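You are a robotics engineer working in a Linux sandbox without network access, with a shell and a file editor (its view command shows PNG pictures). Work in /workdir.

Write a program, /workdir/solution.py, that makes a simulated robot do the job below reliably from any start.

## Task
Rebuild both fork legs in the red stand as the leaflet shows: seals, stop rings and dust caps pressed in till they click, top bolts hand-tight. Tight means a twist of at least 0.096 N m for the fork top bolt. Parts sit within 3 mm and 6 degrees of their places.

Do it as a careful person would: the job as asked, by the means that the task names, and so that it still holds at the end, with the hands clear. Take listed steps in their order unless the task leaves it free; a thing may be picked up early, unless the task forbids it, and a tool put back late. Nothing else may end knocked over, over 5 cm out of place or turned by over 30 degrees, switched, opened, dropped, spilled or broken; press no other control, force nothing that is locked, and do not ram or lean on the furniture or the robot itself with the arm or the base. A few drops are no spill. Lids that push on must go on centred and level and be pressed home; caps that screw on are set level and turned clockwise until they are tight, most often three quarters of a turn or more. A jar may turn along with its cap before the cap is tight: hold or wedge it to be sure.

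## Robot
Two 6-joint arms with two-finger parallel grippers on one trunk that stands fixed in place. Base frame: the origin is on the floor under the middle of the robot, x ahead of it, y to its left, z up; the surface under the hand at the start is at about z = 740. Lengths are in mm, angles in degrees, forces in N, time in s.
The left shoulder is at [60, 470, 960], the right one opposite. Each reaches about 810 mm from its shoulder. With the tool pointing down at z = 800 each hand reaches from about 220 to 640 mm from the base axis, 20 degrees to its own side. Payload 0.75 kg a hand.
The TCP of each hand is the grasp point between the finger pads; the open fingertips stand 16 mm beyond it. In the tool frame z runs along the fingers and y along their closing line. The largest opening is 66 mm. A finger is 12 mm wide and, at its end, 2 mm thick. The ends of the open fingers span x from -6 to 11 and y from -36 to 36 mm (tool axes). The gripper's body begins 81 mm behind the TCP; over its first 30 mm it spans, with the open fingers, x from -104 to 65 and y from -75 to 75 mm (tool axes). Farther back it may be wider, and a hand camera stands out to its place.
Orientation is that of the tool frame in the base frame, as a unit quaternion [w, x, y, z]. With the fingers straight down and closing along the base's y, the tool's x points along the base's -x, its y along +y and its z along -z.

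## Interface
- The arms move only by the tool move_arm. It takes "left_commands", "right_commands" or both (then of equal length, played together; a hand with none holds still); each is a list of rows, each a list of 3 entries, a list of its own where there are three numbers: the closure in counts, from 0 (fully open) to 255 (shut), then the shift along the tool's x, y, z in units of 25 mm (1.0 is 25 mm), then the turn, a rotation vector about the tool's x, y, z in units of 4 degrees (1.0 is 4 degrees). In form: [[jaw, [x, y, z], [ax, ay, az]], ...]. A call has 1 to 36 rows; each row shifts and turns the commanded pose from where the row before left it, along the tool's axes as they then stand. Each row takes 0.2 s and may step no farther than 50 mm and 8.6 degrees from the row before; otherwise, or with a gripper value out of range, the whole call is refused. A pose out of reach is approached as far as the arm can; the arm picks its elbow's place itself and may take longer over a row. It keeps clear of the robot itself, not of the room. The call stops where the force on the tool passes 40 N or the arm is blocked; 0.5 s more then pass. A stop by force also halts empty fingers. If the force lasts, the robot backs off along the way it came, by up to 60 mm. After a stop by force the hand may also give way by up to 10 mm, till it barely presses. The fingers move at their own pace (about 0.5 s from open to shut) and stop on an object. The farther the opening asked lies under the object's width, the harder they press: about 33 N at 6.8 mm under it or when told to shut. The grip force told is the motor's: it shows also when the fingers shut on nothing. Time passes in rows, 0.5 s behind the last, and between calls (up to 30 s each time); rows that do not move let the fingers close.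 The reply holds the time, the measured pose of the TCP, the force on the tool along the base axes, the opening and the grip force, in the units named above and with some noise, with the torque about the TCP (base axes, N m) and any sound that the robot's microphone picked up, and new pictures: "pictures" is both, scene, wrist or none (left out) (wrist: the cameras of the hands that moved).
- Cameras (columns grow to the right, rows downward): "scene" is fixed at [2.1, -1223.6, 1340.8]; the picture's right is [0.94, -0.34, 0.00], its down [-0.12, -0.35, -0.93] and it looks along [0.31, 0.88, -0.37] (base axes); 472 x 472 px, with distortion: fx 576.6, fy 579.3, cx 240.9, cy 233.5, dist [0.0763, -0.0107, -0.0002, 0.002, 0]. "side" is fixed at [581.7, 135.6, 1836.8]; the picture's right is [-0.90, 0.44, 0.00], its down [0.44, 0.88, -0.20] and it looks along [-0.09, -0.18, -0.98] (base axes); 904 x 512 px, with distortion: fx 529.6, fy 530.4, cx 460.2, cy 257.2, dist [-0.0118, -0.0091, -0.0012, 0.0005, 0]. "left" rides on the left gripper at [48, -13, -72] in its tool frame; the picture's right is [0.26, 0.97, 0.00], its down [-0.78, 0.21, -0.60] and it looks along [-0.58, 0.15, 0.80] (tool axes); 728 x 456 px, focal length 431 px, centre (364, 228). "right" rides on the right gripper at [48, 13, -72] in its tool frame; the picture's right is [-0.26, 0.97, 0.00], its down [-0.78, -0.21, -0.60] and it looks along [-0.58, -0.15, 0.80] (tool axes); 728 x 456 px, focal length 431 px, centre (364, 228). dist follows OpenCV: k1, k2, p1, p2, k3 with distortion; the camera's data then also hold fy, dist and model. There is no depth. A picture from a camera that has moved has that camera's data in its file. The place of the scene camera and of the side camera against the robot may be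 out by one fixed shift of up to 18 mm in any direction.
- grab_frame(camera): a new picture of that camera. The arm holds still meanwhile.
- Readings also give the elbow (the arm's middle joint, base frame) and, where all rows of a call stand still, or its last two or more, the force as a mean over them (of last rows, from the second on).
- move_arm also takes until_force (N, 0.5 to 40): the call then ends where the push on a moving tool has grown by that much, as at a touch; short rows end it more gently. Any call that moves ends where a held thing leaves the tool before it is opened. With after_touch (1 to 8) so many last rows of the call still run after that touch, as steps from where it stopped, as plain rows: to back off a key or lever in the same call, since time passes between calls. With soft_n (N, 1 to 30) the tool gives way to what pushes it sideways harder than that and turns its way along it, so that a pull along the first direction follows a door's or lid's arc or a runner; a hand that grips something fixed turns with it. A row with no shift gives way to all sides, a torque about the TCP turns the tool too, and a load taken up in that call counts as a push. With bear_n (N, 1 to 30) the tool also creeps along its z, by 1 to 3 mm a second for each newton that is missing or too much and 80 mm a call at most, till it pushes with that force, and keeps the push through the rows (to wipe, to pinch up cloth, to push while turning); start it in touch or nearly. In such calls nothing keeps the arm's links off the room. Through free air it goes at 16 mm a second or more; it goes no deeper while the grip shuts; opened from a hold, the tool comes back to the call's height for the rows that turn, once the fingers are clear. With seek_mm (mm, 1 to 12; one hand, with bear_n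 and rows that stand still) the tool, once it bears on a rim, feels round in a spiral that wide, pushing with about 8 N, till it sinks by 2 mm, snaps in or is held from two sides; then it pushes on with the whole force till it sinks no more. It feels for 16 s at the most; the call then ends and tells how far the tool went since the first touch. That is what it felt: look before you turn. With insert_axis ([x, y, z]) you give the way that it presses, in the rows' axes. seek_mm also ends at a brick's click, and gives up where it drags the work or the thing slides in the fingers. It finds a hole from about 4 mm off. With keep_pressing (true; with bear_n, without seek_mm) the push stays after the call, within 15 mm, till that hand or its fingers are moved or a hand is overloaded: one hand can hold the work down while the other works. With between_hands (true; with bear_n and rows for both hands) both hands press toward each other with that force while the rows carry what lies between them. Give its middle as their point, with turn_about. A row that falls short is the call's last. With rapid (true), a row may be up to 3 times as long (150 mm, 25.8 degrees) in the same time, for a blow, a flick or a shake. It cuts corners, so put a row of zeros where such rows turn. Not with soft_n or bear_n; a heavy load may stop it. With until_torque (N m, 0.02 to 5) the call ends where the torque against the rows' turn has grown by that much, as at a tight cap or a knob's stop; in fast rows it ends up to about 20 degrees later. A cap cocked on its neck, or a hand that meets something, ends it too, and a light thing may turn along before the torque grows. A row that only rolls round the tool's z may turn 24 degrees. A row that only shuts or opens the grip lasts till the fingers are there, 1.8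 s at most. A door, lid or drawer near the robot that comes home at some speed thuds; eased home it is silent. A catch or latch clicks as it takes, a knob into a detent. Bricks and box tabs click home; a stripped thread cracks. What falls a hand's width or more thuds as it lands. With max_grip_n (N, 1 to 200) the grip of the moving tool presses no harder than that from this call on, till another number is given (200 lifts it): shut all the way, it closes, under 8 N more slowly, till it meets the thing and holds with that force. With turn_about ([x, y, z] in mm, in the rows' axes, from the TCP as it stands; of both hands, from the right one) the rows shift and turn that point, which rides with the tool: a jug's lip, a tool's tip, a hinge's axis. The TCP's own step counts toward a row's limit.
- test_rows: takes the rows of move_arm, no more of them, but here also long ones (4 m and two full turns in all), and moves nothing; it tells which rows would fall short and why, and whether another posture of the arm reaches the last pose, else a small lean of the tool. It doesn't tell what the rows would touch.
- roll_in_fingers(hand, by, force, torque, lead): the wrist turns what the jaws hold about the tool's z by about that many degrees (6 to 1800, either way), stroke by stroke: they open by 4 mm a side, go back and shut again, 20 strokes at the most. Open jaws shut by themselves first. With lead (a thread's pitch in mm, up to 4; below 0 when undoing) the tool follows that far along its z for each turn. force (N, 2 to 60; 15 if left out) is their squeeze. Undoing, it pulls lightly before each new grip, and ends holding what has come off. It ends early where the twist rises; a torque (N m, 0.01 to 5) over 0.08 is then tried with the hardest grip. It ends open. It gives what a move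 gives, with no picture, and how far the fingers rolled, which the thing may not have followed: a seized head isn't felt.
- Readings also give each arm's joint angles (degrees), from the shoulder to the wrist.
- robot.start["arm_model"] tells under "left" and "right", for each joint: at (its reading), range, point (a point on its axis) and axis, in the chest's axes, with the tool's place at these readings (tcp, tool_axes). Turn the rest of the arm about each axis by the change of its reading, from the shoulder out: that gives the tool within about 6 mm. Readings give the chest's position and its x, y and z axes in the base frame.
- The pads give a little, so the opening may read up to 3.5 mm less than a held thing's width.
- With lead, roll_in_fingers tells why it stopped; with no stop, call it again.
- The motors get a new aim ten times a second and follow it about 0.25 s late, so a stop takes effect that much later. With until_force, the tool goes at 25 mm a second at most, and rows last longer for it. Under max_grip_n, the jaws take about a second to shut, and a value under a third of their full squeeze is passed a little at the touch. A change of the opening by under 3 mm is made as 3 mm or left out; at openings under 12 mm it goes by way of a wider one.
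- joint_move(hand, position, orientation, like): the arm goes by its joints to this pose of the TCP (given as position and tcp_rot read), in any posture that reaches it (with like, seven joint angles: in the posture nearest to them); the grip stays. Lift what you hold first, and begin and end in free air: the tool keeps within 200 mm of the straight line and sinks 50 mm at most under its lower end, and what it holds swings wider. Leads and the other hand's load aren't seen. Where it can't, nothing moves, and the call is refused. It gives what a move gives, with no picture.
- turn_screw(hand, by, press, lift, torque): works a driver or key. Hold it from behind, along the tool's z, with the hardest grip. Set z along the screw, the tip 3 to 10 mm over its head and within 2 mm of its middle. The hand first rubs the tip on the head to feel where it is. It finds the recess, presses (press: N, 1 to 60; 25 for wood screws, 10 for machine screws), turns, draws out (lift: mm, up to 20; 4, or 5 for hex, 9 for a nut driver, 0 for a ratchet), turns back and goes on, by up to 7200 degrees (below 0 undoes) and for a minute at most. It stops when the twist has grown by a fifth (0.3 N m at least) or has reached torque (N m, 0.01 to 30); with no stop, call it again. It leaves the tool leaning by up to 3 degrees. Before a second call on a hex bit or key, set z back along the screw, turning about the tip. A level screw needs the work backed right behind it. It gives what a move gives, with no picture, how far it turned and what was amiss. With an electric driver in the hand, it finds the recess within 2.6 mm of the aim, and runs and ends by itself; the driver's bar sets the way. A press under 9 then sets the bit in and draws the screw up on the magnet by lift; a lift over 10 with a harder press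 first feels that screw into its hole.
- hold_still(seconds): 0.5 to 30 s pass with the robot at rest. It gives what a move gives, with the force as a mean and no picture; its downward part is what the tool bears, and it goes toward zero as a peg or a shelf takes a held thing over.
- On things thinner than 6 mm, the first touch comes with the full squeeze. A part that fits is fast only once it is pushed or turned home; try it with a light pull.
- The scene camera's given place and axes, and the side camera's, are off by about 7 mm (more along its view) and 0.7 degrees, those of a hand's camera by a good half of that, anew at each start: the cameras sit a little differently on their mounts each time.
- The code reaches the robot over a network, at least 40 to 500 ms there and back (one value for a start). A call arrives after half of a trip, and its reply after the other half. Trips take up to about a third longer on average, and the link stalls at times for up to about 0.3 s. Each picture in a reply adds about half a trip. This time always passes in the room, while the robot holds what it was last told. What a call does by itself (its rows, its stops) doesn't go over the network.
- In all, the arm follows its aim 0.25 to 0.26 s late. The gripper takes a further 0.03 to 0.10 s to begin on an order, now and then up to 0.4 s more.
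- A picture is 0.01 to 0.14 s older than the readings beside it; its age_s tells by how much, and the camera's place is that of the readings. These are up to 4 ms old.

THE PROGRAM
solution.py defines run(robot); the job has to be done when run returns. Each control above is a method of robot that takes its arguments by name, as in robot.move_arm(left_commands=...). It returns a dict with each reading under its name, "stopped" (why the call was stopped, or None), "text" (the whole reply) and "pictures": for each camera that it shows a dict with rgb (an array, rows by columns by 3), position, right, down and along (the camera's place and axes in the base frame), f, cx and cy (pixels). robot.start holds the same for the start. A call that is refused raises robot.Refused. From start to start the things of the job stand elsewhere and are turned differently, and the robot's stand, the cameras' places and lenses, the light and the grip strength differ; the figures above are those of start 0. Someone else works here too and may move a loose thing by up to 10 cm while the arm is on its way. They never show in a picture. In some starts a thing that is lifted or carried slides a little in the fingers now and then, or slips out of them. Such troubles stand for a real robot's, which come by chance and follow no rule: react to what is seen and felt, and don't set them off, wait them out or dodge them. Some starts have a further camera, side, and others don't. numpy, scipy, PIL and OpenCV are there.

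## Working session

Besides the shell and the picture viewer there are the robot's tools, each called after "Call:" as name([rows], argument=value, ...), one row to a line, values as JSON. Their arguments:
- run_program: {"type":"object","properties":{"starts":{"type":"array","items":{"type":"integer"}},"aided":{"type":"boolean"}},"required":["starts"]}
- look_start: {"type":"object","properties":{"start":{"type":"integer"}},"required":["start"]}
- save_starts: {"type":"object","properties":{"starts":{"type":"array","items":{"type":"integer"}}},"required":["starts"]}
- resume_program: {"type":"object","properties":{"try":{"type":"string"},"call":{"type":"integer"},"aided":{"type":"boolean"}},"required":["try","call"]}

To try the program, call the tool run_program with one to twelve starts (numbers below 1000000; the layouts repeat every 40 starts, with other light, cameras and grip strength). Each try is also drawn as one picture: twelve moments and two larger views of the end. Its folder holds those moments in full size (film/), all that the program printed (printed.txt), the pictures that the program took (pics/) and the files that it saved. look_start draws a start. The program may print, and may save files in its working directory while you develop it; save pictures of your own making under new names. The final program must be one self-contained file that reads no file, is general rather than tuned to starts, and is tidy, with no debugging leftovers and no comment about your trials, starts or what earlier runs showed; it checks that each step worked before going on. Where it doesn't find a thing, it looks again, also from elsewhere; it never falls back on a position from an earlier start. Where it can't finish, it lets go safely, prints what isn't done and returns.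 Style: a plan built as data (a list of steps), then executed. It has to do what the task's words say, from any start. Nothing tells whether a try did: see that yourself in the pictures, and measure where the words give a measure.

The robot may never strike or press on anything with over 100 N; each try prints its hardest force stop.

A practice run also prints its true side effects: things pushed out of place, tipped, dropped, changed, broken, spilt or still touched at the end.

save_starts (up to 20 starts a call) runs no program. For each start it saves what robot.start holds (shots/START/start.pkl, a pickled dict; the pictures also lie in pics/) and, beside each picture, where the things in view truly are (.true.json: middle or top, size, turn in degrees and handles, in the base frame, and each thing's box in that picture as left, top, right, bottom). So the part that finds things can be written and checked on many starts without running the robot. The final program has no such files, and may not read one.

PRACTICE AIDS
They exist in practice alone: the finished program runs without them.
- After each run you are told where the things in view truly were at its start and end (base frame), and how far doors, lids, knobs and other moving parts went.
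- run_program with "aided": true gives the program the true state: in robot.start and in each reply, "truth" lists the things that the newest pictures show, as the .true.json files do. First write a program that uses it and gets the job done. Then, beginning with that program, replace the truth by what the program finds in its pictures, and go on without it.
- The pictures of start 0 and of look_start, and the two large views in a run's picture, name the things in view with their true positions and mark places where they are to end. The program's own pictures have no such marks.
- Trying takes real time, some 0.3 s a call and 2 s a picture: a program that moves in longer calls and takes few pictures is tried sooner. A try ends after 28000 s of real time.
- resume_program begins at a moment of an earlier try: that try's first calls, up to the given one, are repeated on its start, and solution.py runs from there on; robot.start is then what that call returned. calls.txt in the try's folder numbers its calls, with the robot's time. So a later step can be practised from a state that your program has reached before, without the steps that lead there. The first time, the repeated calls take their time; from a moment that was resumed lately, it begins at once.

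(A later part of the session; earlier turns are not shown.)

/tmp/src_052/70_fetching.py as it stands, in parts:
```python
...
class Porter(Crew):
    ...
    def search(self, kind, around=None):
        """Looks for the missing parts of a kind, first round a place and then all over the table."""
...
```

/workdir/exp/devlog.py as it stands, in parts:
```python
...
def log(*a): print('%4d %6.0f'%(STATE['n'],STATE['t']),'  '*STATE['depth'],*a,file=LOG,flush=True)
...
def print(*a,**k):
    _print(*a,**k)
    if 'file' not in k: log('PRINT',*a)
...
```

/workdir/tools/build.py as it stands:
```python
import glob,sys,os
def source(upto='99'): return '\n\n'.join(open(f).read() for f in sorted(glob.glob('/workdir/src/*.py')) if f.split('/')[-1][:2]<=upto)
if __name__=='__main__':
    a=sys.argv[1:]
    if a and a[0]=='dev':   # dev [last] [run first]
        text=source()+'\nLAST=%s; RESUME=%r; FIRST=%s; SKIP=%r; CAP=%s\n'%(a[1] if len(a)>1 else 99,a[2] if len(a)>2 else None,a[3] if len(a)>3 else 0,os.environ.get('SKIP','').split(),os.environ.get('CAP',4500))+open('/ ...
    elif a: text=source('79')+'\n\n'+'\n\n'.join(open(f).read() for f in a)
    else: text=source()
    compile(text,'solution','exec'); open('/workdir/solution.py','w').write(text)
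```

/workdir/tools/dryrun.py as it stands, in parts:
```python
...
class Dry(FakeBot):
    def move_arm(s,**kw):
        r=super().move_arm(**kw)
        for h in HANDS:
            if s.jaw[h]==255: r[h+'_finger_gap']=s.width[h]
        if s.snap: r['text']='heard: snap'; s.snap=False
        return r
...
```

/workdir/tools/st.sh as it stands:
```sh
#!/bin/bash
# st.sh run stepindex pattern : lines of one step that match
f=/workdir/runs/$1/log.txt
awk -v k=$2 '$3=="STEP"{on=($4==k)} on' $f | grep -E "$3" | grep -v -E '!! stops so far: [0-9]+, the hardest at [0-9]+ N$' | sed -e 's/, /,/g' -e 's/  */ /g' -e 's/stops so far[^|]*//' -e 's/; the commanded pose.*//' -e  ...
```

```bash
cd /workdir; cat src/60_parts.py
```

```text
# ---------------------------------------------------------------------------------------------------- finding parts

DARK, PALE, GOLD, BLUE = range(4)
TRAY_COLOUR, WOOD_COLOUR = np.array([0.865, 1.0, 0.985]), np.array([0.99, 0.9, 0.74])
# A part's main paint and, for parts of two paints, the other one with the height under which it shows.
COATS = {"washer": (GOLD,), "seal": (DARK,), "ring": (PALE,), "driver": (BLUE,), "tube": (PALE, GOLD, -111),
         "cap": (DARK,), "damper": (PALE,), "spring": (DARK,), "spacer": (PALE,), "bolt": (GOLD, PALE, -1.2)}
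OUTLINES = dict(SHAPES, ring=Shape((16.2, -1.4, 0), (18.6, -1.4, 0), (18.6, 0.6, 0), (16.2, 0.6, 0)))
LYING_SLOPE = {"tube": 0, "damper": 2.7, "spring": 0, "spacer": 0, "bolt": -13, "driver": 3.9}
OVERTURNING = ("driver", "cap", "bolt")
MAP_CELL = 1.5


def ramp(value, zero, one):
    return np.clip((value - zero) / (one - zero), 0, 1)


def light_in(view):
    """The light's colour and strength as tray and table show them, if the view shows enough of these."""
    cells = floor_cells((260, -500), (610, 500))
    cells[:, 2] = floor_at(cells[:, :2])
    cells = cells[view.shows(cells, STAND + LEGS, 3)]
    if len(cells) <= 30:
        return None
    return np.median(sample(view.rgb, view.project(cells)) / np.where(cells[:, 2:] == TRAY, TRAY_COLOUR, WOOD_COLOUR), 0)


def paints_of(view):
    """How dark, pale, golden and blue each pixel is, in the light that its camera has seen from high up."""
    if view.paints is None:
        light, here = view.arm.light, light_in(view)
        if here is not None:
            light = light * np.clip(here.mean() / light.mean(), 0.85, 1.1)
        r, g, b = cv2.split(cv2.GaussianBlur((view.rgb / (255 * light)).astype(np.float32), (0, 0), 0.6))
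        value, warmth, green = (r + g + b) / 3, (r - b) / (r + b + 0.1), (g - r) / (g + r + 0.1)
        grey = ramp(np.abs(warmth + 0.01), 0.13, 0.08)
        view.paints = packed(np.dstack([
            ramp(value, 0.62, 0.5) * ramp(np.abs(warmth + 0.03), 0.16, 0.1),
            ramp(value, 0.5, 0.62) * grey * np.maximum(ramp(green, 0.055, 0.03), ramp(value, 1.3, 1.5)),
            np.maximum(ramp(warmth, 0.22, 0.3), ramp(g - b, 0.27, 0.37)) * ramp(green, -0.3, -0.22),
            ramp(warmth, -0.18, -0.28)]), np.uint8)
    return view.paints


def likeness(views, kind, pose, others=()):
    """How well a part at this pose and the patches of its paints cover each other (0 to 1)."""
    shape, (paint, *lower) = OUTLINES[kind], COATS[kind]
    count = np.arange(900)
    around = np.sqrt(count * 0.7548777 % 1)[:, None] * (shape.radius + 4) * about(2, count * 137.50776)[:, :, 0]
    local = around + Z * (shape.bottom - 3 + (shape.length + 6) * (count * 0.5698403 % 1))[:, None]
    points, both, either = carry(pose, local), 0.0, 1e-6
    for view in views:
        clear = view.shows(points, others, 1.5)
        if clear.mean() > 0.08:
            eye = carry(inverse(pose), view.camera[:3, 3])
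            heights = shape.hit(eye, local[clear] + 400 * unit(local[clear] - eye))
            seen, inside = sample(paints_of(view), view.project(points[clear])), np.isfinite(heights)
            right = np.where(heights < lower[1], seen[:, lower[0]], seen[:, paint]) if lower else seen[:, paint]
            weight = 1 / norm(eye)
            both += weight * right[inside].sum()
            either += weight * (inside.sum() + seen[~inside, paint].sum())
    return both / either


def attitudes(kind):
    """The poses in which a part can rest on a level floor at the origin."""
    shape, poses = SHAPES[kind], []
    if shape.length < 70:
        poses.append(frame(-Z * shape.bottom))
        if kind in OVERTURNING:
            poses.append(frame(Z * shape.top, about(0, 180)))
    if kind in LYING_SLOPE:
        step = np.clip(700 / shape.length, 4, 22.5)
        yaws = np.arange(0, 180 if HANDLING[kind].either_end else 360, step)
        poses += list(frame(Z * 0.9 * shape.radius, about(2, yaws) @ about(1, 90 - LYING_SLOPE[kind])))
    return poses


def footprint(kind, pose):
    """A pattern that answers to a part's main paint as seen from above, with none of that paint round it."""
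    shape, (_, *lower) = OUTLINES[kind], COATS[kind]
    reach = np.abs(pose[:2, 2]) * shape.length / 2 + shape.radius + 6
    grid = np.stack(np.meshgrid(*[MAP_CELL * np.arange(-int(r / MAP_CELL), int(r / MAP_CELL) + 1) for r in reach], [-50],
                                indexing="ij"), -1)[:, :, 0]
    heights = shape.hit(carry(inverse(pose), Z * 1e4), carry(inverse(pose), grid.reshape(-1, 3))).reshape(grid.shape[:2])
    inside = (heights >= (lower[1] if lower else -np.inf)).astype(np.float32)
    around = cv2.dilate(inside, cv2.getStructuringElement(cv2.MORPH_ELLIPSE, (7, 7))) - inside
    return inside / (inside.sum() + 1e-6) - 0.8 * around / (around.sum() + 1e-6)


def rough_places(views, kind, low, high):
    """Poses at which the pictures, laid onto the floor, show a patch like the part."""
    poses, total, count = attitudes(kind), 0.0, 0.05
    for view in views:
        points, values, seen = floor_picture(view, paints_of(view)[..., COATS[kind][0]], low, high, MAP_CELL,
                                             min(pose[2, 3] for pose in poses) + 2 * (kind == "bolt"))
        way = view.camera[:3, 3] - points
        weight = seen * ramp(unit(way)[..., 2], 0.3, 0.8) * (300 / np.maximum(norm(way), 200)) ** 2
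        total, count = total + weight * values, count + weight
    scores = np.array([cv2.filter2D((total / count).astype(np.float32), -1, footprint(kind, pose)) for pose in poses])
    best = scores.max(0) * open_floor(points)
    peaks = np.argwhere((best == cv2.dilate(best, np.ones((15, 15)))) & (best > 0.2))
    for i, j in peaks[np.argsort(-best[tuple(peaks.T)])][:10]:
        window = np.s_[max(i - 6, 0):i + 7, max(j - 6, 0):j + 7]
        spots = points[window].reshape(-1, 3)[scores[(slice(None),) + window].reshape(len(poses), -1).argmax(1)]
        yield [shifted(pose, np.r_[spot[:2], floor_at(spot[:2])]) for pose, spot in zip(poses, spots)]


def over_the_edge(kind, pose):
    """The pose itself and, near the tray's front or back edge, the poses of a part that hangs over it."""
    poses = [pose]
    for edge, side in ((TRAY_LOW[0], -1), (TRAY_HIGH[0], 1)):
        if abs(pose[0, 3] - edge) < SHAPES[kind].radius + 8 and SHAPES[kind].length < 70:
            middle = np.r_[pose[:2, 3], pose[2, 3] - floor_at(pose[:2, 3]) + TABLE + 5]
            poses += [frame(middle, about(1, side * tilt) @ pose[:3, :3]) for tilt in (16, 30)]
    return poses


def best_views(views, pose, others, count=3):
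    """The nearest few views that show a place."""
    points = pose[:3, 3] + circle(14, 3, 8)
    worth = np.array([view.shows(points, others).mean() / norm(view.camera[:3, 3] - pose[:3, 3]) for view in views])
    return [views[k] for k in np.argsort(-worth)[:count] if worth[k] > 1 / 900]


def refit(views, kind, pose, others, shift=3.0, tilt=4.0, reaches=(12, 4, 2)):
    """Fits a resting part to the views. Gives the part and how sure it is (0 to 1)."""
    shape = SHAPES[kind]
    spin = 25 if kind == "bolt" else 0.01
    lean = np.full(2, tilt * min(1.0, 40 / shape.length))
    spread = np.r_[np.maximum(shift * norm(pose[:2, :3].T), 0.6 + tilt / 4), lean, spin]
    pose, share, count = fit_body(views, shape, pose, spread, pivot=pose, others=others, reaches=reaches)
    return Part(kind, pose), (0.65 * likeness(views, kind, pose, others) + 0.35 * share) * (count > 15)


def taken(place, known):
    """Whether a known part lies at a place, as seen from above."""
    for part in known:
        along = np.clip((place - part.place) @ part.pose[:3, 2], part.shape.bottom, part.shape.top)
        if norm((carry(part.pose, Z * along) - place)[:2]) < part.shape.radius + 2:
            return True
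    return False


def bodies_near(place, parts):
    return STAND + LEGS + [(part.shape, part.pose) for part in parts if norm(part.place - place) < 100 + part.shape.top]


def spot(views, kind, low, high, known):
    """The parts of a kind that the views may show between two corners, but for the known ones, each with its sureness."""
    found = []
    for poses in rough_places(views, kind, low, high):
        if taken(poses[0][:3, 3], known):
            continue
        others = bodies_near(poses[0][:3, 3], known)
        near = best_views(views, poses[0], others)
        poses = [variant for pose in poses for variant in over_the_edge(kind, pose)]
        alike = np.array([likeness(near, kind, pose, others) + 0.03 * (pose[2, 2] > 0.5) for pose in poses])
        fits = [refit(near, kind, poses[k], others) for k in np.argsort(-alike)[:4] if alike[k] > max(0.3, alike.max() - 0.15)]
        found += sorted(fits, key=lambda fit: -fit[1] - 0.06 * (fit[0].pose[2, 2] > 0.5))[:1]
    return found
```

```bash
cd /workdir; for r in 84 114 109; do echo == $r; W=175 tools/st.sh 052_start$r 4 'set_gap|centre|enter|PRINT|heard|find_cap|find_perched|dip|> take|plan_pick.*cost [0-9]|< gauge' | head -46; done
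```

```text
== 84
93  plan_pick right cap@[327,-335.2,757.7]^[0.2,0.2] -> cost 0.2 gap 61 tilt 46 roll 180
93  > take right cap@[327,-335.2,757.7]^[0.2,0.2]
94  plan_pick right cap@[327,-335.2,757.7]^[0.2,0.2] -> cost 0.2 gap 61 tilt 46 roll 180
109  set_gap right 46.50 gap 47 force 0
111  set_gap right 40.60 gap 40.6 force 0
113  PRINT right leg,dust cap over the tube and pressed home: the cap is no longer in the right hand
115  plan_pick right cap@[328.3,-337.2,755.6]^[1.2,-0.2] -> cost 0.4 gap 61 tilt 46 roll 180
115  > take right cap@[328.3,-337.2,755.6]^[1.2,-0.2]
115  plan_pick right cap@[328.3,-337.2,755.6]^[1.2,-0.2] -> cost 0.4 gap 61 tilt 46 roll 180
122  set_gap right 46.50 gap 46.7 force 0.1
124  set_gap right 40.60 gap 40.6 force 0.1
126  PRINT right leg,dust cap over the tube and pressed home: the cap is no longer in the right hand
128  plan_pick right cap@[330.3,-334.4,755.8]^[1.4,-0.1] -> cost 0.4 gap 61 tilt 46 roll 180
128  > take right cap@[330.3,-334.4,755.8]^[1.4,-0.1]
128  plan_pick right cap@[330.3,-334.4,755.8]^[1.4,-0.1] -> cost 0.4 gap 61 tilt 46 roll 180
139  set_gap right 46.50 gap 46.7 force 0.1
140  set_gap right 40.60 gap 41 force 4.7
146  < gauge -> True held [463.3,-57.9,1097.9]^[0,0.1] tip [463.3,-57.9,1089.4] TRUE far
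148  < gauge -> True held [464.2,-59,1080.1]^[0.5,-0.1] tip [464.1,-59,1071.6] TRUE far
148  > centre (right left) [0,0,0]
152  < gauge -> True held [464.2,-60.6,1080.2]^[0.2,-0.3] tip [464.1,-60.6,1071.7] TRUE far
152  < centre -> True
152  > enter (right left) 0.00
153  dip 5.41 point [465.1,-60,1068.7] gap 41/4.8 F [0,1,0] held [465.1,-59.9,1077.2]^[0.3,0.3]
154  set_gap right 44.30 gap 44.8 force 0.1
155  !! heard: thud
155  dip 9.23 point [465.9,-58.7,1059.5] gap 44.8/0 F [-4,-5,-3] held [466.1,-58.6,1068]^[1,0.7]
156  PRINT right leg,dust cap over the tube and pressed home: the cap is no longer in the right hand
157  set_gap right 54.80 gap 55 force 0
160  > find_cap right (v60 v61)
162  < find_cap -> True
169  set_gap right 29.50 gap 29.8 force 0.1
170  dip 9.57 point [464.5,-58.8,974.1] gap 30.1/0.4 F [-3,-3,-1]
171  !! heard: snap
174  set_gap right 46 gap 45.8 force 0
175  > find_cap right ()
177  < find_cap -> True
== 114
103  plan_pick left cap@[378.9,353,758.4]^[-0.3,-0.2] -> cost 0.6 gap 61 tilt 42 roll 180
103  > take left cap@[378.9,353,758.4]^[-0.3,-0.2]
104  plan_pick left cap@[378.9,353,758.4]^[-0.3,-0.2] -> cost 0.6 gap 61 tilt 42 roll 180
112  set_gap left 46.50 gap 47 force 0.1
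114  set_gap left 40.60 gap 40.7 force 5.4
120  < gauge -> True held [467.7,58.9,1088.7]^[1.4,-1] tip [467.5,59,1080.2] TRUE [468,59,1088] tilt 2
122  < gauge -> True held [464.9,59.2,1074.8]^[0.3,-1] tip [464.9,59.4,1066.3] TRUE [465,60,1074] tilt 1
122  > centre (left right) [0,0,0]
129  < gauge -> True held [464.7,61.1,1079.7]^[-0.2,-1.3] tip [464.7,61.2,1071.2] TRUE [465,61,1079] tilt 0
131  < gauge -> True held [463.9,60.4,1079.4]^[0.6,-0.8] tip [463.8,60.5,1070.9] TRUE [464,61,1079] tilt 0
131  < centre -> True
131  > enter (left right) 0.00
132  dip 4.62 point [464.1,60.8,1070.9] gap 40.7/5.5 F [6,-5,5] held [464.1,60.7,1079.4]^[0.5,-0.9]
133  set_gap left 44.30 gap 44.8 force 0.1
134  dip 11.35 point [465.2,61.2,1065.3] gap 44.8/0 F [5,-4,4] held [465.3,61,1073.8]^[1,-1.3]
135  dip 4 point [465.5,60.9,1065.4] gap 44.8/0.3 F [3,-3,2] held [465.7,60.7,1073.9]^[0.9,-1.2]
138  < gauge -> True held [463.6,62.4,1074.7]^[-1.9,-0.1] tip [463.9,62.4,1066.2] TRUE [464,62,1070] tilt 20
138  < enter -> False
139  set_gap left 40.60 gap 43.7 force 14.4
141  < gauge -> True held [462.1,64.3,1096.5]^[-3.1,2.2] tip [462.5,64,1088] TRUE [463,62,1093] tilt 20
143  < gauge -> True held [464.1,60.8,1087.6]^[-1.6,0.4] tip [464.4,60.7,1079.1] TRUE [465,59,1084] tilt 17
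143  > centre (left right) [0,0,0]
147  < gauge -> True held [464.5,61.4,1081.8]^[-7.3,0.8,56.8] tip [465.6,61.3,1073.4] TRUE [464,59,1078] tilt 15
154  < gauge -> True held [462.6,60.2,1082]^[-5.2,1.1] tip [463.3,60,1073.6] TRUE [462,59,1078] tilt 14
161  < gauge -> True held [463.8,60.4,1082.4]^[-8.7,2.2,56.6] tip [465,60.1,1074] TRUE [463,59,1078] tilt 14
168  < gauge -> True held [462.2,62.2,1082.3]^[-4.9,-1.1] tip [462.9,62.4,1073.9] TRUE [462,60,1078] tilt 14
175  < gauge -> True held [464.8,60.2,1083.4]^[-12,2.4,56] tip [466.6,59.9,1075.1] TRUE [463,59,1079] tilt 15
182  < gauge -> True held [462.4,61.7,1082.8]^[-6.7,-0.1,56.9] tip [463.4,61.7,1074.4] TRUE [461,59,1079] tilt 16
182  < centre -> False
183  set_gap left 40.60 gap 43.7 force 13.8
185  < gauge -> True held [462.3,60.4,1082.9]^[-5.2,-1.5,57] tip [463.1,60.7,1074.4] TRUE [461,59,1079] tilt 16
187  < gauge -> True held [462.8,58.2,1082.3]^[1.2,0] tip [462.7,58.2,1073.8] TRUE [460,56,1079] tilt 22
187  > centre (left right) [0,0,0]
194  < gauge -> True held [462.4,58.6,1081.7]^[-0.4,0.6] tip [462.5,58.5,1073.2] TRUE [460,57,1078] tilt 15
201  < gauge -> True held [466.9,67.9,1077.6]^[-0.6,0.9] tip [467,67.8,1069.1] TRUE [466,67,1074] tilt 2
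208  < gauge -> True held [464.3,60,1073]^[-0.2,1.2] tip [464.4,59.8,1064.5] TRUE [464,60,1069] tilt 1
215  < gauge -> True held [464.4,60.1,1082.8]^[-1.4,0.9] tip [464.6,60,1074.3] TRUE [464,60,1079] tilt 2
222  < gauge -> True held [464,60.9,1078.4]^[-1.5,1] tip [464.2,60.8,1069.9] TRUE [463,61,1075] tilt 1
222  < centre -> True
222  > enter (left right) 0.40
223  dip 10.40 point [466,60.1,1062.8] gap 44/15.3 F [-7,7,-7] held [465.8,60.1,1071.3]^[-1.1,0.3]
224  dip 4 point [466.2,59.8,1059.6] gap 44/14.8 F [-7,6,-6] held [466,59.8,1068.1]^[-1,0.2]
225  < gauge -> True held [465.4,59.9,1067.6]^[1.1,-0.4] tip [465.3,60,1059.1] TRUE [466,60,1064] tilt 0
225  < enter -> True
227  set_gap left 56 gap 55.9 force 0.1
232  > find_cap left (v90 v91)
== 109
109  plan_pick right cap@[393,-416.8,748.3]^[0.8,-0.5] -> cost 0.7 gap 61 tilt 42 roll 180
109  > take right cap@[393,-416.8,748.3]^[0.8,-0.5]
110  plan_pick right cap@[393,-416.8,748.3]^[0.8,-0.5] -> cost 0.7 gap 61 tilt 42 roll 180
120  set_gap right 46.50 gap 47 force 0.2
121  set_gap right 40.60 gap 41 force 4.9
128  < gauge -> True held [466.3,-59.4,1098]^[-0.2,0.3] tip [466.3,-59.4,1089.5] TRUE far
130  < gauge -> True held [466.8,-60.9,1079.4]^[0.2,0.5] tip [466.8,-61,1070.9] TRUE far
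130  > centre (right left) [0,0,0]
137  < gauge -> True held [463.5,-62.3,1078.4]^[1,1.1] tip [463.3,-62.5,1069.9] TRUE far
141  < gauge -> True held [464.3,-60.8,1079.6]^[0.3,0.1] tip [464.2,-60.8,1071.1] TRUE far
141  < centre -> True
141  > enter (right left) 0.00
142  dip 4.83 point [463.4,-61.5,1067.9] gap 41/5.7 F [3,2,2] held [463.6,-61.4,1076.4]^[0.9,0.3]
143  set_gap right 44.30 gap 43.8 force 0.1
144  dip 8.90 point [465,-60.6,1064.3] gap 43.8/0.1 F [6,5,5] held [465.1,-60.5,1072.8]^[1,0.4]
145  dip 4 point [464.9,-60.7,1062.1] gap 43.8/0.5 F [-7,-4,-6] held [465.1,-60.7,1070.6]^[1.2,0.6]
148  PRINT right leg,dust cap over the tube and pressed home: the cap is no longer in the right hand
149  set_gap right 53.80 gap 53.9 force 0
152  > find_cap right (v58 v59)
154  < find_cap -> False
154  > find_perched_cap right (v58 v59)
154  < find_perched_cap -> True
154  plan_pick right cap@[461.8,-57.1,1069.3]^[-9.6,13.9,54.8] -> cost 0 gap 61 tilt 50 roll 180
154  > take right cap@[461.8,-57.1,1069.3]^[-9.6,13.9,54.8]
156  plan_pick right cap@[461.8,-57.1,1069.3]^[-9.6,13.9,54.8] -> cost 0 gap 61 tilt 50 roll 180
159  PRINT right leg,dust cap over the tube and pressed home: the cap is not where it was
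161  > find_cap right (v63)
163  < find_cap -> False
163  > find_perched_cap right (v63)
163  < find_perched_cap -> True
163  plan_pick right cap@[465.1,-61.3,1074.8]^[14.6,15.5,53.2] -> cost 0.7 gap 61 tilt 62 roll 180
163  > take right cap@[465.1,-61.3,1074.8]^[14.6,15.5,53.2]
163  plan_pick right cap@[465.1,-61.3,1074.8]^[14.6,15.5,53.2] -> cost 0.7 gap 61 tilt 62 roll 180
165  plan_pick right cap@[460.4,-63.6,1074.1]^[14.5,21.1,51.2] -> cost 0.7 gap 61 tilt 62 roll 180
172  set_gap right 46.50 gap 46.9 force 0
173  set_gap right 40.60 gap 43.5 force 15.8
181  < gauge -> True held [465.6,-60,1101.9]^[-0.8,1.3] tip [465.7,-60.2,1093.4] TRUE far
183  < gauge -> True held [465.6,-61.9,1093.2]^[-0.6,-0.1] tip [465.7,-61.9,1084.7] TRUE far
183  > centre (right left) [0,0,0]
189  < gauge -> True held [463.9,-59.8,1088]^[-3,-9,56.5] tip [464.4,-58.5,1079.6] TRUE far
192  PRINT right leg,dust cap over the tube and pressed home: the cap is no longer in the right hand
193  set_gap right 50.30 gap 50.4 force 0
196  > find_cap right (v75 v76)
198  < find_cap -> False
198  > find_perched_cap right (v75 v76)
198  < find_perched_cap -> True
```

```bash
cd /workdir; cat > solution.py <<'E'
import numpy as np
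from scipy.spatial.transform import Rotation
def run(robot):
    def show(t,r): print(t,r['right_finger_gap'],r['right_grasp_force'],r['right_position'],[l for l in r['text'].split('\n') if 'heard' in l])
    show('start',robot.start)
    still=[98,[0,0,0],[0,0,0]]
    for f in (3,2,1.5,1,1,2,1,200,1):
        r=robot.move_arm(right_commands=[still]*3,max_grip_n=f); show(f,r)
    w,x,y,z=r['right_tcp_rot']; R=Rotation.from_quat([x,y,z,w]).as_matrix()
    d=(R.T@[0,0,-2.0]/25).tolist()
    for k in range(4):
        r=robot.move_arm(right_commands=[[98,d,[0,0,0]]]*3+[still],pictures='wrist'); show('down',r)
    r=robot.move_arm(right_commands=[[30,[0,0,0],[0,0,0]]]*3,pictures='wrist'); show('open',r)
E
grep -n "^15[0-3]" runs/052_start84/calls.txt | cut -c1-150
```

```text
150:150 465.0 s move_arm
151:151 466.8 s move_arm
152:152 467.9 s move_arm
153:153 470.9 s move_arm
```

Call:
resume_program(try="052_start84", call=152, aided=true)

```text
start 84: the program ran to its end; ended at 490 s after 14 calls; force stops 0; side effects: none; picture: runs/053_start84/film.png
truly, at the start (base frame, mm): backing washer middle [377.0, 35.0, 764.0], turned -90.0 degrees; chrome fork tube middle [614.0, 125.0, 768.0], turned 0.0 degrees; damper rod middle [444.0, 80.0, 761.0], turned 0.0 degrees; short fork spring middle [554.0, 100.0, 764.0], turned 0.0 degrees; spring spacer middle [501.0, 224.0, 762.0], turned -155.0 degrees; backing washer middle [377.0, -235.0, 764.0], turned -90.0 degrees; chrome fork tube middle [614.0, -325.0, 768.0], turned -180.0 degrees; damper rod middle [444.0, -280.0, 761.0], turned 180.0 degrees; short fork spring middle [554.0, -300.0, 764.0], turned -180.0 degrees; spring spacer middle [327.0, -357.0, 753.0], turned -44.0 degrees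; fork oil seal middle [500.0, 132.0, 754.0], turned 64.0 degrees; wire stop ring middle [377.0, 170.0, 764.0], turned -90.0 degrees; fork dust cap middle [426.0, 254.0, 757.0], turned 166.0 degrees; fork top bolt middle [561.0, 264.0, 761.0], turned -139.0 degrees; fork oil seal middle [466.0, -570.0, 745.0], turned 171.0 degrees; wire stop ring middle [377.0, -370.0, 764.0], turned -90.0 degrees
truly, at the end (base frame, mm): backing washer middle [377.0, 35.0, 764.0], turned -90.0 degrees; chrome fork tube middle [614.0, 125.0, 768.0], turned 0.0 degrees; damper rod middle [444.0, 80.0, 761.0], turned 0.0 degrees; short fork spring middle [554.0, 100.0, 764.0], turned 0.0 degrees; spring spacer middle [501.0, 224.0, 762.0], turned -155.0 degrees; backing washer middle [377.0, -235.0, 764.0], turned -90.0 degrees; chrome fork tube middle [515.0, -160.0, 936.0], turned -24.0 degrees; damper rod middle [444.0, -280.0, 761.0], turned 180.0 degrees; short fork spring middle [554.0, -300.0, 764.0], turned -180.0 degrees; spring spacer middle [327.0, -357.0, 753.0], turned -44.0 degrees; fork oil seal middle [500.0, 132.0, 754.0], turned 64.0 degrees; wire stop ring middle [377.0, 170.0, 764.0], turned -90.0 degrees; fork dust cap middle [426.0, 255.0, 757.0], turned 166.0 degrees; fork top bolt middle [561.0, 264.0, 761.0], turned -139.0 degrees; fork oil seal middle [466.0, -570.0, 745.0], turned 171.0 degrees; wire stop ring middle [377.0, -370.0, 764.0], turned -90.0 degrees
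start 41.0 5.1 [508.7, -165.2, 1086.5] []
3 41.0 5.4 [508.8, -165.1, 1086.8] []
2 41.0 5.0 [508.9, -164.9, 1087.1] []
1.5 41.0 5.2 [508.9, -164.9, 1087.3] []
1 41.0 5.4 [509.0, -164.9, 1087.5] []
1 41.0 5.3 [509.1, -165.1, 1087.7] []
2 41.0 5.3 [509.1, -165.1, 1087.8] []
1 41.0 4.6 [509.1, -165.1, 1087.9] []
200 41.0 5.2 [509.2, -165.1, 1088.0] []
1 41.0 4.6 [509.2, -165.1, 1088.1] []
down 41.0 4.7 [509.0, -164.9, 1084.5] []
down 41.0 5.7 [509.8, -165.0, 1080.2] []
down 43.8 4.9 [509.8, -165.0, 1076.1] []
down 44.5 3.6 [510.2, -164.9, 1075.4] []
open 58.6 0.1 [510.3, -165.1, 1075.2] []
```

```bash
cd /workdir; cat > solution.py <<'E'
import numpy as np
from scipy.spatial.transform import Rotation
def run(robot):
    def show(t,r): print(t,r['right_finger_gap'],r['right_grasp_force'],r['right_position'],r['time_s'],[l for l in r['text'].split('\n') if 'heard' in l])
    show('start',robot.start)
    z=[0,0,0]
    for f in (1,1.5,2,3):
        r=robot.move_arm(right_commands=[[60,z,z]]*2,max_grip_n=200); show('open',r)
        r=robot.move_arm(right_commands=[[255,z,z]]*3,max_grip_n=f); show(f,r)
        r=robot.move_arm(right_commands=[[255,z,z]]*5); show(' hold',r)
    for f in (2,1):
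        r=robot.move_arm(right_commands=[[255,z,z]]*5,max_grip_n=f); show(f,r)
        r=robot.move_arm(right_commands=[[254,z,z]]*5,max_grip_n=f); show(f,r)
    for j in (88,90,92,94):
        r=robot.move_arm(right_commands=[[60,z,z]]*2,max_grip_n=200); 
        r=robot.move_arm(right_commands=[[j,z,z]]*3); show((j,round(66*(1-j/255),1)),r)
E
```

```text
(no output)
```

Call:
resume_program(try="052_start84", call=139)

```text
start 84: the program ran to its end; ended at 471 s after 24 calls; force stops 0; side effects: fork wiper is still touched; picture: runs/054_start84/film.png
truly, at the start (base frame, mm): backing washer middle [377.0, 35.0, 764.0], turned -90.0 degrees; chrome fork tube middle [614.0, 125.0, 768.0], turned 0.0 degrees; damper rod middle [444.0, 80.0, 761.0], turned 0.0 degrees; short fork spring middle [554.0, 100.0, 764.0], turned 0.0 degrees; spring spacer middle [501.0, 224.0, 762.0], turned -155.0 degrees; backing washer middle [377.0, -235.0, 764.0], turned -90.0 degrees; chrome fork tube middle [614.0, -325.0, 768.0], turned -180.0 degrees; damper rod middle [444.0, -280.0, 761.0], turned 180.0 degrees; short fork spring middle [554.0, -300.0, 764.0], turned -180.0 degrees; spring spacer middle [327.0, -357.0, 753.0], turned -44.0 degrees; fork oil seal middle [500.0, 132.0, 754.0], turned 64.0 degrees; wire stop ring middle [377.0, 170.0, 764.0], turned -90.0 degrees; fork dust cap middle [426.0, 254.0, 757.0], turned 166.0 degrees; fork top bolt middle [561.0, 264.0, 761.0], turned -139.0 degrees; fork oil seal middle [466.0, -570.0, 745.0], turned 171.0 degrees; wire stop ring middle [377.0, -370.0, 764.0], turned -90.0 degrees
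truly, at the end (base frame, mm): backing washer middle [377.0, 35.0, 764.0], turned -90.0 degrees; chrome fork tube middle [614.0, 125.0, 768.0], turned 0.0 degrees; damper rod middle [444.0, 80.0, 761.0], turned 0.0 degrees; short fork spring middle [554.0, 100.0, 764.0], turned 0.0 degrees; spring spacer middle [501.0, 224.0, 762.0], turned -155.0 degrees; backing washer middle [377.0, -235.0, 764.0], turned -90.0 degrees; chrome fork tube middle [515.0, -160.0, 936.0], turned -24.0 degrees; damper rod middle [444.0, -280.0, 761.0], turned 180.0 degrees; short fork spring middle [554.0, -300.0, 764.0], turned -180.0 degrees; spring spacer middle [327.0, -357.0, 753.0], turned -44.0 degrees; fork oil seal middle [500.0, 132.0, 754.0], turned 64.0 degrees; wire stop ring middle [377.0, 170.0, 764.0], turned -90.0 degrees; fork dust cap middle [426.0, 255.0, 757.0], turned 166.0 degrees; fork top bolt middle [561.0, 264.0, 761.0], turned -139.0 degrees; fork oil seal middle [466.0, -570.0, 745.0], turned 171.0 degrees; wire stop ring middle [377.0, -370.0, 764.0], turned -90.0 degrees
start 46.7 0.0 [374.6, -435.2, 766.5] 431.9 []
open 50.9 0.1 [374.7, -435.2, 766.6] 433.0 []
1 44.2 1.1 [374.7, -435.1, 766.7] 434.8 []
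 hold 44.2 1.3 [374.8, -435.1, 766.8] 436.5 []
open 50.2 0.0 [374.9, -435.1, 766.8] 437.7 []
1.5 43.5 1.0 [374.9, -435.0, 766.9] 439.5 []
 hold 43.5 1.2 [374.9, -434.9, 766.9] 441.2 []
open 50.6 0.1 [374.9, -434.8, 766.9] 442.6 []
2 43.8 1.1 [375.1, -434.7, 767.0] 444.3 []
 hold 43.8 0.9 [375.2, -434.5, 766.9] 446.1 []
open 50.9 0.1 [375.2, -434.4, 767.0] 447.5 []
3 41.3 3.4 [375.7, -434.2, 767.3] 449.8 []
 hold 41.6 3.7 [375.5, -434.2, 767.3] 451.6 []
2 41.6 3.7 [375.4, -434.2, 767.3] 453.4 []
2 41.6 3.9 [375.3, -434.3, 767.3] 455.2 []
1 41.6 3.8 [374.8, -434.4, 767.2] 456.9 []
1 41.6 3.4 [374.9, -434.3, 767.3] 458.7 []
(88, 43.2) 43.8 1.9 [374.9, -434.3, 767.3] 462.3 []
(90, 42.7) 42.9 1.6 [375.4, -434.2, 767.6] 465.1 []
(92, 42.2) 42.6 2.7 [375.5, -434.1, 767.7] 468.3 []
(94, 41.7) 41.3 4.0 [375.1, -434.3, 767.7] 470.9 []
```

```bash
cd /workdir; python3 - <<'E'
import re,glob
for d in sorted(glob.glob('runs/05[0-2]_*/log.txt')+glob.glob('runs/04[5-9]_*/log.txt')):
    L=open(d).read().split('\n'); out=[]
    for i,l in enumerate(L):
        if '> find_cap' in l:
            for j in range(i,i+14):
                m=re.search(r'refit \((.*?)\) cap -> \(cap@\[(.*?)\]\^\S+ \S+ \S+ ([\d.]+)\)',L[j])
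                if m:
                    sh=re.search(r'share ([\d.]+) (\d+)',L[j-1]); s=float(m[3]); share=float(sh[1])
                    out.append('%s%s:z%.0f l%.2f s%.2f n%s'%(l.split()[0],'LR'['right' in l],float(m[2].split(',')[2]),(s-.35*share)/.65,share,len(m[1].split()))); break
    if out: print(d[5:-8],' | '.join(out[:12]))
E
```

```text
051_start40 312L:z964 l0.90 s0.72 n3 | 328L:z963 l0.93 s0.75 n1 | 876R:z1064 l0.42 s0.36 n3
051_start43 323L:z965 l0.89 s0.67 n3 | 341L:z964 l0.95 s0.78 n1 | 1135R:z965 l0.82 s0.59 n3 | 1152R:z964 l0.94 s0.79 n1
051_start44 380R:z965 l0.89 s0.83 n3 | 397R:z964 l0.92 s0.81 n1 | 1102L:z964 l0.89 s0.66 n3 | 1119L:z964 l0.97 s0.75 n1
051_start50 438R:z965 l0.89 s0.61 n3 | 456R:z964 l0.94 s0.82 n1
051_start59 492L:z965 l0.89 s0.61 n3 | 510L:z964 l0.92 s0.75 n1 | 1289R:z966 l0.89 s0.66 n3 | 1309R:z964 l0.95 s0.73 n1
051_start69 523R:z1065 l0.60 s0.22 n3 | 541R:z964 l0.40 s0.43 n2
052_start102 170R:z1073 l0.73 s0.38 n3 | 426R:z967 l0.89 s0.77 n3 | 445R:z964 l0.92 s0.75 n1
052_start109 152R:z1068 l0.60 s0.20 n3 | 161R:z1075 l0.67 s0.35 n2 | 196R:z1074 l0.61 s0.30 n3 | 214R:z1073 l0.57 s0.26 n2 | 291R:z1073 l0.67 s0.27 n2 | 298R:z1074 l0.63 s0.29 n2 | 305R:z1074 l0.62 s0.28 n2 | 311R:z1074 l0.57 s0.22 n2 | 327R:z1073 l0.58 s0.29 n2 | 379R:z1073 l0.56 s0.27 n2 | 405R:z1073 l0.63 s0.29 n2 | 411R:z1073 l0.62 s0.25 n2
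052_start114 232L:z965 l0.85 s0.60 n3 | 248L:z964 l0.93 s0.76 n1 | 622R:z965 l0.90 s0.72 n3 | 640R:z964 l0.94 s0.72 n1
052_start81 139R:z966 l0.90 s0.61 n3 | 155R:z964 l0.93 s0.76 n1 | 389L:z965 l0.50 s0.39 n3 | 417L:z965 l0.50 s0.35 n2 | 443L:z965 l0.53 s0.33 n2 | 467L:z966 l0.53 s0.38 n2 | 578L:z966 l0.54 s0.32 n2 | 603L:z964 l0.49 s0.43 n2 | 626L:z965 l0.54 s0.39 n2 | 650L:z964 l0.50 s0.41 n2 | 675L:z964 l0.50 s0.39 n2
052_start84 160R:z965 l0.93 s0.65 n3 | 175R:z965 l0.91 s0.76 n1 | 451L:z966 l0.88 s0.66 n3 | 469L:z964 l0.95 s0.75 n1
052_start87 317R:z1068 l0.75 s0.27 n3 | 324R:z1070 l0.67 s0.18 n2 | 429R:z965 l0.86 s0.68 n3 | 446R:z964 l0.92 s0.81 n1
052_start90 180R:z963 l0.49 s0.35 n3 | 449L:z962 l0.54 s0.37 n3 | 474L:z963 l0.51 s0.45 n2 | 495L:z963 l0.52 s0.47 n2 | 581L:z962 l0.53 s0.45 n2 | 600L:z962 l0.52 s0.43 n2 | 623L:z964 l0.49 s0.40 n2 | 641L:z962 l0.52 s0.46 n2 | 665L:z962 l0.54 s0.46 n2
052_start92 140R:z965 l0.84 s0.70 n3 | 155R:z964 l0.92 s0.75 n1 | 453L:z1073 l0.78 s0.27 n3 | 607L:z1075 l0.71 s0.34 n3 | 802L:z965 l0.94 s0.72 n3 | 822L:z964 l0.92 s0.80 n1
```

```bash
cd /workdir; cat tools/dev.py; sed -n 1,40p tools/reach.py; cat tools/dryrun.py; W=200 tools/st.sh 052_start90 12 'plan_pick|travel|glide|rise|PRINT|!!' | head -14;  W=200 tools/st.sh 052_start102 12 'plan_pick|travel|glide|rise|PRINT|!!' | head -12
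```

```text
import sys,pickle,time
import os; os.path.exists("/workdir/view/a.png") and os.remove("/workdir/view/a.png")
sys.path.insert(0,'/workdir/tools')
import build
exec(build.source(),globals())
from mont import mont
from scipy.optimize import least_squares
np.set_printoptions(precision=2,suppress=True,linewidth=170)
class FakeArm:
    def __init__(s,mount): s.mount=mount; s.light=np.full(3,.53); s.other=s; s.room=Room()
    def pose_at(s,q): return q
def fake(rgb,cam,mount,gap,other=None,ogap=66):
    v=View.__new__(View); v.arm=FakeArm(mount); v.gap=gap; v.other_q=frame([0,0,3000]) if other is None else other; v.other_gap=ogap; v.rgb=rgb; v.focal=430.6
    v.middle=np.array([363.5,227.5]); v.image=packed(cv2.GaussianBlur(np.sqrt(rgb/np.float32(256)),(0,0),0.7),np.uint16); v.camera=cam; v.mask=None; v.paints=None; return v
def shots(run):
    S=pickle.load(open(f'/workdir/runs/{run}/shots.pkl','rb')); V=[]
    for s in S:
        v=fake(s['rgb'],s['cam'],s['mount'],s['gap'],s.get('tool2'),s.get('gap2',66)); v.s=s; V.append(v)
    return V
def draw(v,bodies,scale=3,pad=25,extra=None,gamma=.75,size=None,others=()):
    P=[]
    for shape,pose in bodies:
        p,t=shape.edges(carry(inverse(pose),v.camera[:3,3])); p=carry(pose,p); P.append(p[v.shows(p,others)])
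    if extra is not None: P.append(extra)
    uv=v.project(np.vstack(P))
    if not len(uv): return np.zeros((10,10,3),np.uint8)
    lo=np.maximum(uv.min(0)-pad,0).astype(int); hi=np.minimum(uv.max(0)+pad,[728,456]).astype(int)
    if size: scale=size/max(hi-lo)
    im=cv2.resize((255*(v.rgb[lo[1]:hi[1],lo[0]:hi[0]]/255.)**gamma).astype(np.uint8),None,fx=scale,fy=scale,interpolation=cv2.INTER_CUBIC)
    for u in (uv-lo+.5)*scale-.5: cv2.circle(im,tuple(np.rint(u*8).astype(int).tolist()),8,(255,0,255),-1,cv2.LINE_AA,3)
    return im
def radial(v,pose,z,r0,r1,others=()):
    rs=np.arange(r0,r1,.05); P=np.array([carry(pose,circle(r,z,180)) for r in rs]); ok=v.shows(P[-1],others)&v.shows(P[0],others)
    C=sample(v.image,v.project(P.reshape(-1,3)).reshape(len(rs),180,2))[:,ok]; g=np.median(norm(C[6:]-C[:-6]),1)
    return [(round(float(rs[i+3]),2),round(float(g[i]),2)) for i in range(2,len(g)-2) if g[i]==g[max(0,i-6):i+7].max() and g[i]>.15]

def told_camera(picture):
    axes = np.c_[picture["right"], picture["down"], picture["along"]]
    return frame(picture["position"], Rotation.from_matrix(axes).as_matrix())
def overlay(v,P,scale=1,gamma=.8):
    im=cv2.resize((255*(v.rgb/255.)**gamma).astype(np.uint8),None,fx=scale,fy=scale,interpolation=cv2.INTER_CUBIC)
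    for u in (v.project(P)+.5)*scale-.5: cv2.circle(im,tuple(np.rint(u*8).astype(int).tolist()),8,(255,0,255),-1,cv2.LINE_AA,3)
    return im
"""for each layout: can each loose part be taken directly / by relay"""
exec(open('/workdir/tools/dryrun.py').read().split("if sys.argv[0]")[0])
def setup(k):
    d=kit(k); bot=Dry(k); bot.width={h:25.3 for h in HANDS}; bot.snap=False; m=Mechanic(bot)
    for h in HANDS: m.calibrations[h]=Calibration(m.arms[h],d+[4,0,0])
    m.room.put_robot(-d); m.room.parts=parts_of(k)
    for a in m.arms.values(): a.q=PARKED.copy()
    return m
def check(k):
    m=setup(k); out=[]
    for kind in ('seal','cap','spacer','bolt'):
        P=sorted([p for p in m.room.parts if p.kind==kind],key=lambda p:-p.place[1])
        for hand,part in zip(HANDS,P):
            arm=m.arms[hand]; grasps,costs=grasps_of(kind)
            costs=costs+set_down_costs(arm,kind,grasps,frame(LEG[hand]+Z*(SHAPES[SEATS[kind].mouth].top+5-SHAPES[kind].bottom)))
            c=plan_pick(arm,part,grasps,costs).cost
            if c>22:
                rests=m.rests(arm,kind); G=grasps_of(kind,ALL_TILTS)[0]
                r=[min(plan_pick(p,part,G,set_down_costs(p,kind,G,rest)).cost for rest in rests[:3]) for p in (arm,arm.other)]
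                out.append('%s-%s %s up %.2f direct %.0f relay %.0f/%.0f'%(hand[0],kind,part.place.round().astype(int).tolist(),part.pose[2,2],c,*r))
    print(k,kit(k)[:2].astype(int),'; '.join(out),flush=True)
if sys.argv[0].endswith('reach.py'):
    for k in sys.argv[1:]: check(int(k))
"""logic and reach test without vision or physics"""
exec(open('/workdir/tools/fakebot.py').read())
import collections,traceback
KIND={'spring spacer':'spacer','fork oil seal':'seal','fork dust cap':'cap','fork top bolt':'bolt'}
def parts_of(k):
    d=kit(k); P=[Part(kind,holder_pose(kind,h)) for h in HANDS for kind in HOLDERS]+[Part('driver',frame(DRIVER_HOME))]
    for t in truth(k):
        if t['name'] in KIND:
            c=np.array(t['centre'])-d; R=np.eye(3)
            if t['tilt']>50: R=about(2,t['yaw']+(-90 if k==3 else 90))@about(1,t['tilt'])
            elif t['tilt']>1: R=about(1,-t['tilt']) if c[0]<400 else about(1,t['tilt'])
            P.append(Part(KIND[t['name']],frame(c,R)))
    rng=np.random.default_rng(k)
    for kind in ('cap','bolt','seal','spacer'):
        while sum(p.kind==kind for p in P)<2:
            c=np.array([rng.uniform(320,480),rng.uniform(-460,-110),0]); c[2]=floor_at(c[:2])-SHAPES[kind].bottom
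            r=Room(); r.parts=P
            if r.distance(c[None]+Z*25+circle(30))[0:].min()>16 and not any(taken(c+e,P) for e in circle(32)) and abs(abs(c[1])-385)>32: P.append(Part(kind,frame(c)))
    return P
class Dry(FakeBot):
    def move_arm(s,**kw):
        r=super().move_arm(**kw)
        for h in HANDS:
            if s.jaw[h]==255: r[h+'_finger_gap']=s.width[h]
        if s.snap: r['text']='heard: snap'; s.snap=False
        return r
def dry(k,verbose=False):
    d=kit(k); bot=Dry(k); bot.width={h:25.3 for h in HANDS}; bot.snap=False; m=Mechanic(bot); t0=time.time(); g=globals(); notes=[]
    for h in HANDS: m.calibrations[h]=Calibration(m.arms[h],d+[4,0,0])
    m.room.put_robot(-d); m.room.parts=parts_of(k)
    g['anchor']=lambda *a,**k:True; g['fit_together']=lambda v,kn,s,p,*a:p; g['refit']=lambda v,kind,p,*a,**k:(Part(kind,p),.55)
    View.__init__=lambda s,arm,p:s.__dict__.update(arm=arm,camera=arm.pose@arm.mount)
    m.find_in_hand=lambda *a:True; m.search=lambda *a:None; View.shows=lambda s,p,*a:np.ones(len(p),bool); m.find_cap=lambda *a:True
    grip=m.grip
    def grip2(arm,part): bot.width[arm.hand]=HANDLING[part.kind].width-1; grip(arm,part)
    m.grip=grip2
    def push(s,point,forces): bot.snap=len(forces)>1
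    Arm.push=push
    def inspect(arm,part):
        leg=LEG[arm.hand]; kind=part.kind
        if kind=='tube': m.room.columns[arm.hand,'tube']=(leg,13,TUBE_TOP)
        m.views_of(arm,leg+Z*mouth_of(arm.hand,'cap' if kind=='tube' else kind)[0].top,35 if kind in OUT_IN_THE_OPEN else 65)
        if kind in('seal',) and not m.tamp(arm,Part(kind,frame(leg+Z*(mouth_of(arm.hand,kind)[0].top+3),about(0,20)))): notes.append('untamped '+arm.hand[0]+kind)
        if kind=='cap': m.cap_height[arm.hand]=965; m.room.columns[arm.hand,'cap']=(leg,20,CAP_TOP)
        if kind=='bolt': m.room.columns[arm.hand,'tube']=(leg,13,TUBE_TOP+19)
        m.fitted.add((arm.hand,kind)); return True
    m.inspect=inspect; relay=m.make_handy
    def relay2(arm,part,*a):
        r=relay(arm,part,*a)
        if r is not part: notes.append('relay %s to %s'%(part.kind,r.place.round().tolist()))
        return r
    m.make_handy=relay2; plan=m.plan_strokes; state={}
    def plan2(arm):
        r=plan(arm); bot.width={arm.hand:18.3,arm.other.hand:25.3}; state['z']=1069.; notes.append('strokes %s tilt %.0f roll %s %d..%d'%(arm.hand[0],angle_between(r[1][:3,2],-Z),r[1][2,0]>0,r[2],r[3])); return r
    m.plan_strokes=plan2
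    def mb(arm,b): state['z']=max(state['z']-.4,1067.5); return frame(LEG[arm.hand]+Z*state['z'],b[:3,:3])
    m.measure_bolt=mb; watch=m.watch
    def watch2(arm,t):
        r=watch(arm,t)
        if len(r)<2: notes.append('unwatched '+arm.hand[0]+'-'+arm.held.kind)
        return r
    m.watch=watch2; move=bot.move_arm; worst=[99,None]
    for step in make_plan(m):
        t=bot.t; c=time.time()
        try:
            for a in step.actions: a(m,step.leg,step.kind)
        except Trouble as e:
            notes.append('%s-%s: %s'%(step.leg[0],step.kind,e))
            if verbose: traceback.print_exc()
            for a in m.arms.values(): a.held=None; a.claims=[]
            try: recover(m)
            except Trouble as e: notes.append('RECOVER %s'%e)
        if verbose: print(step.leg,step.kind,'%.0f s, cpu %.1f'%(bot.t-t,time.time()-c))
    print(k,d[:2].astype(int),'sim %.0f calls %d pics %d cpu %.0f'%(bot.t,bot.calls,bot.pics,time.time()-t0),'; '.join(notes),flush=True)
if sys.argv[0].endswith('dryrun.py'):
    for k in sys.argv[1:]:
        if k!='-v': dry(int(k),'-v' in sys.argv)
368  plan_pick left tube@[564,225.5,768]^[0,57.3,0] -> cost 20.5 gap 35 tilt 82 roll 180
368  plan_pick left tube@[564,225.5,768]^[0,57.3,0] -> cost 20.5 gap 35 tilt 82 roll 180
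369  travel left gap 35/0.1 F [-8,4,-1] miss [-0.2,0.3,0.2,-0.1,-0,0.1]
371  glide left miss [-0.3,0.3,-3.4] gap 35/0.2 F [-13,8,1]
373  glide left miss [-1.6,-0.4,-1.9] gap 35/0 F [8,-4,0]
380  rise left 45 gap 25.4/32.9 F [0,0,-13] held [566,224.9,772.9]^[-0,57.3,-0.3]
382  !! stopped in row 6 (left hand): the force on the tool passed its limit at 40 N (the readings are from after the stop)
383  !! stopped in row 7 (left hand): the force on the tool passed its limit at 40 N (the readings are from after the stop)
384  !! stopped in row 8 (left hand): the force on the tool passed its limit at 40 N (the readings are from after the stop)
385  !! stopped in row 9 (left hand): the force on the tool passed its limit at 40 N (the readings are from after the stop)
386  !! stopped in row 10 (left hand): the force on the tool passed its limit at 40 N (the readings are from after the stop)
387  !! stopped in row 8 (left hand): the force on the tool passed its limit at 40 N (the readings are from after the stop)
388  !! stopped in row 8 (left hand): the force on the tool passed its limit at 40 N (the readings are from after the stop)
389  !! stopped in row 8 (left hand): the force on the tool passed its limit at 40 N (the readings are from after the stop)
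680  plan_pick left tube@[564,225.5,768]^[0,57.3,0] -> cost 35.9 gap 35 tilt 82 roll 0
680  plan_pick left tube@[564,225.5,768]^[0,57.3,0] -> cost 35.9 gap 35 tilt 82 roll 0
682  travel left gap 35.4/0.1 F [-2,1,-1] miss [0,0.1,0.1,-0.2,0.3,0.2]
684  glide left miss [0.9,1,1.1] gap 35.4/0 F [-7,4,0]
686  glide left miss [-0.2,-1.5,-0.4] gap 35.4/0 F [-20,9,1]
693  !! stopped in row 6 (left hand): the force on the tool passed its limit at 40 N (the readings are from after the stop)
693  PRINT left leg,tube in,gold end down: the left arm was stopped in row 6 (left hand): the force on the tool passed its limit at 40 N (the readings are from after the stop)
694  !! stopped in row 10 (left hand): the force on the tool passed its limit at 40 N (the readings are from after the stop)
694  PRINT left leg,tube in,gold end down: the left arm was stopped in row 10 (left hand): the force on the tool passed its limit at 40 N (the readings are from after the stop)
695  !! stopped in row 11 (left hand): the force on the tool passed its limit at 40 N (the readings are from after the stop)
695  PRINT left leg,tube in,gold end down: the left arm was stopped in row 11 (left hand): the force on the tool passed its limit at 40 N (the readings are from after the stop)
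696  !! stopped in row 10 (left hand): the force on the tool passed its limit at 40 N (the readings are from after the stop)
```

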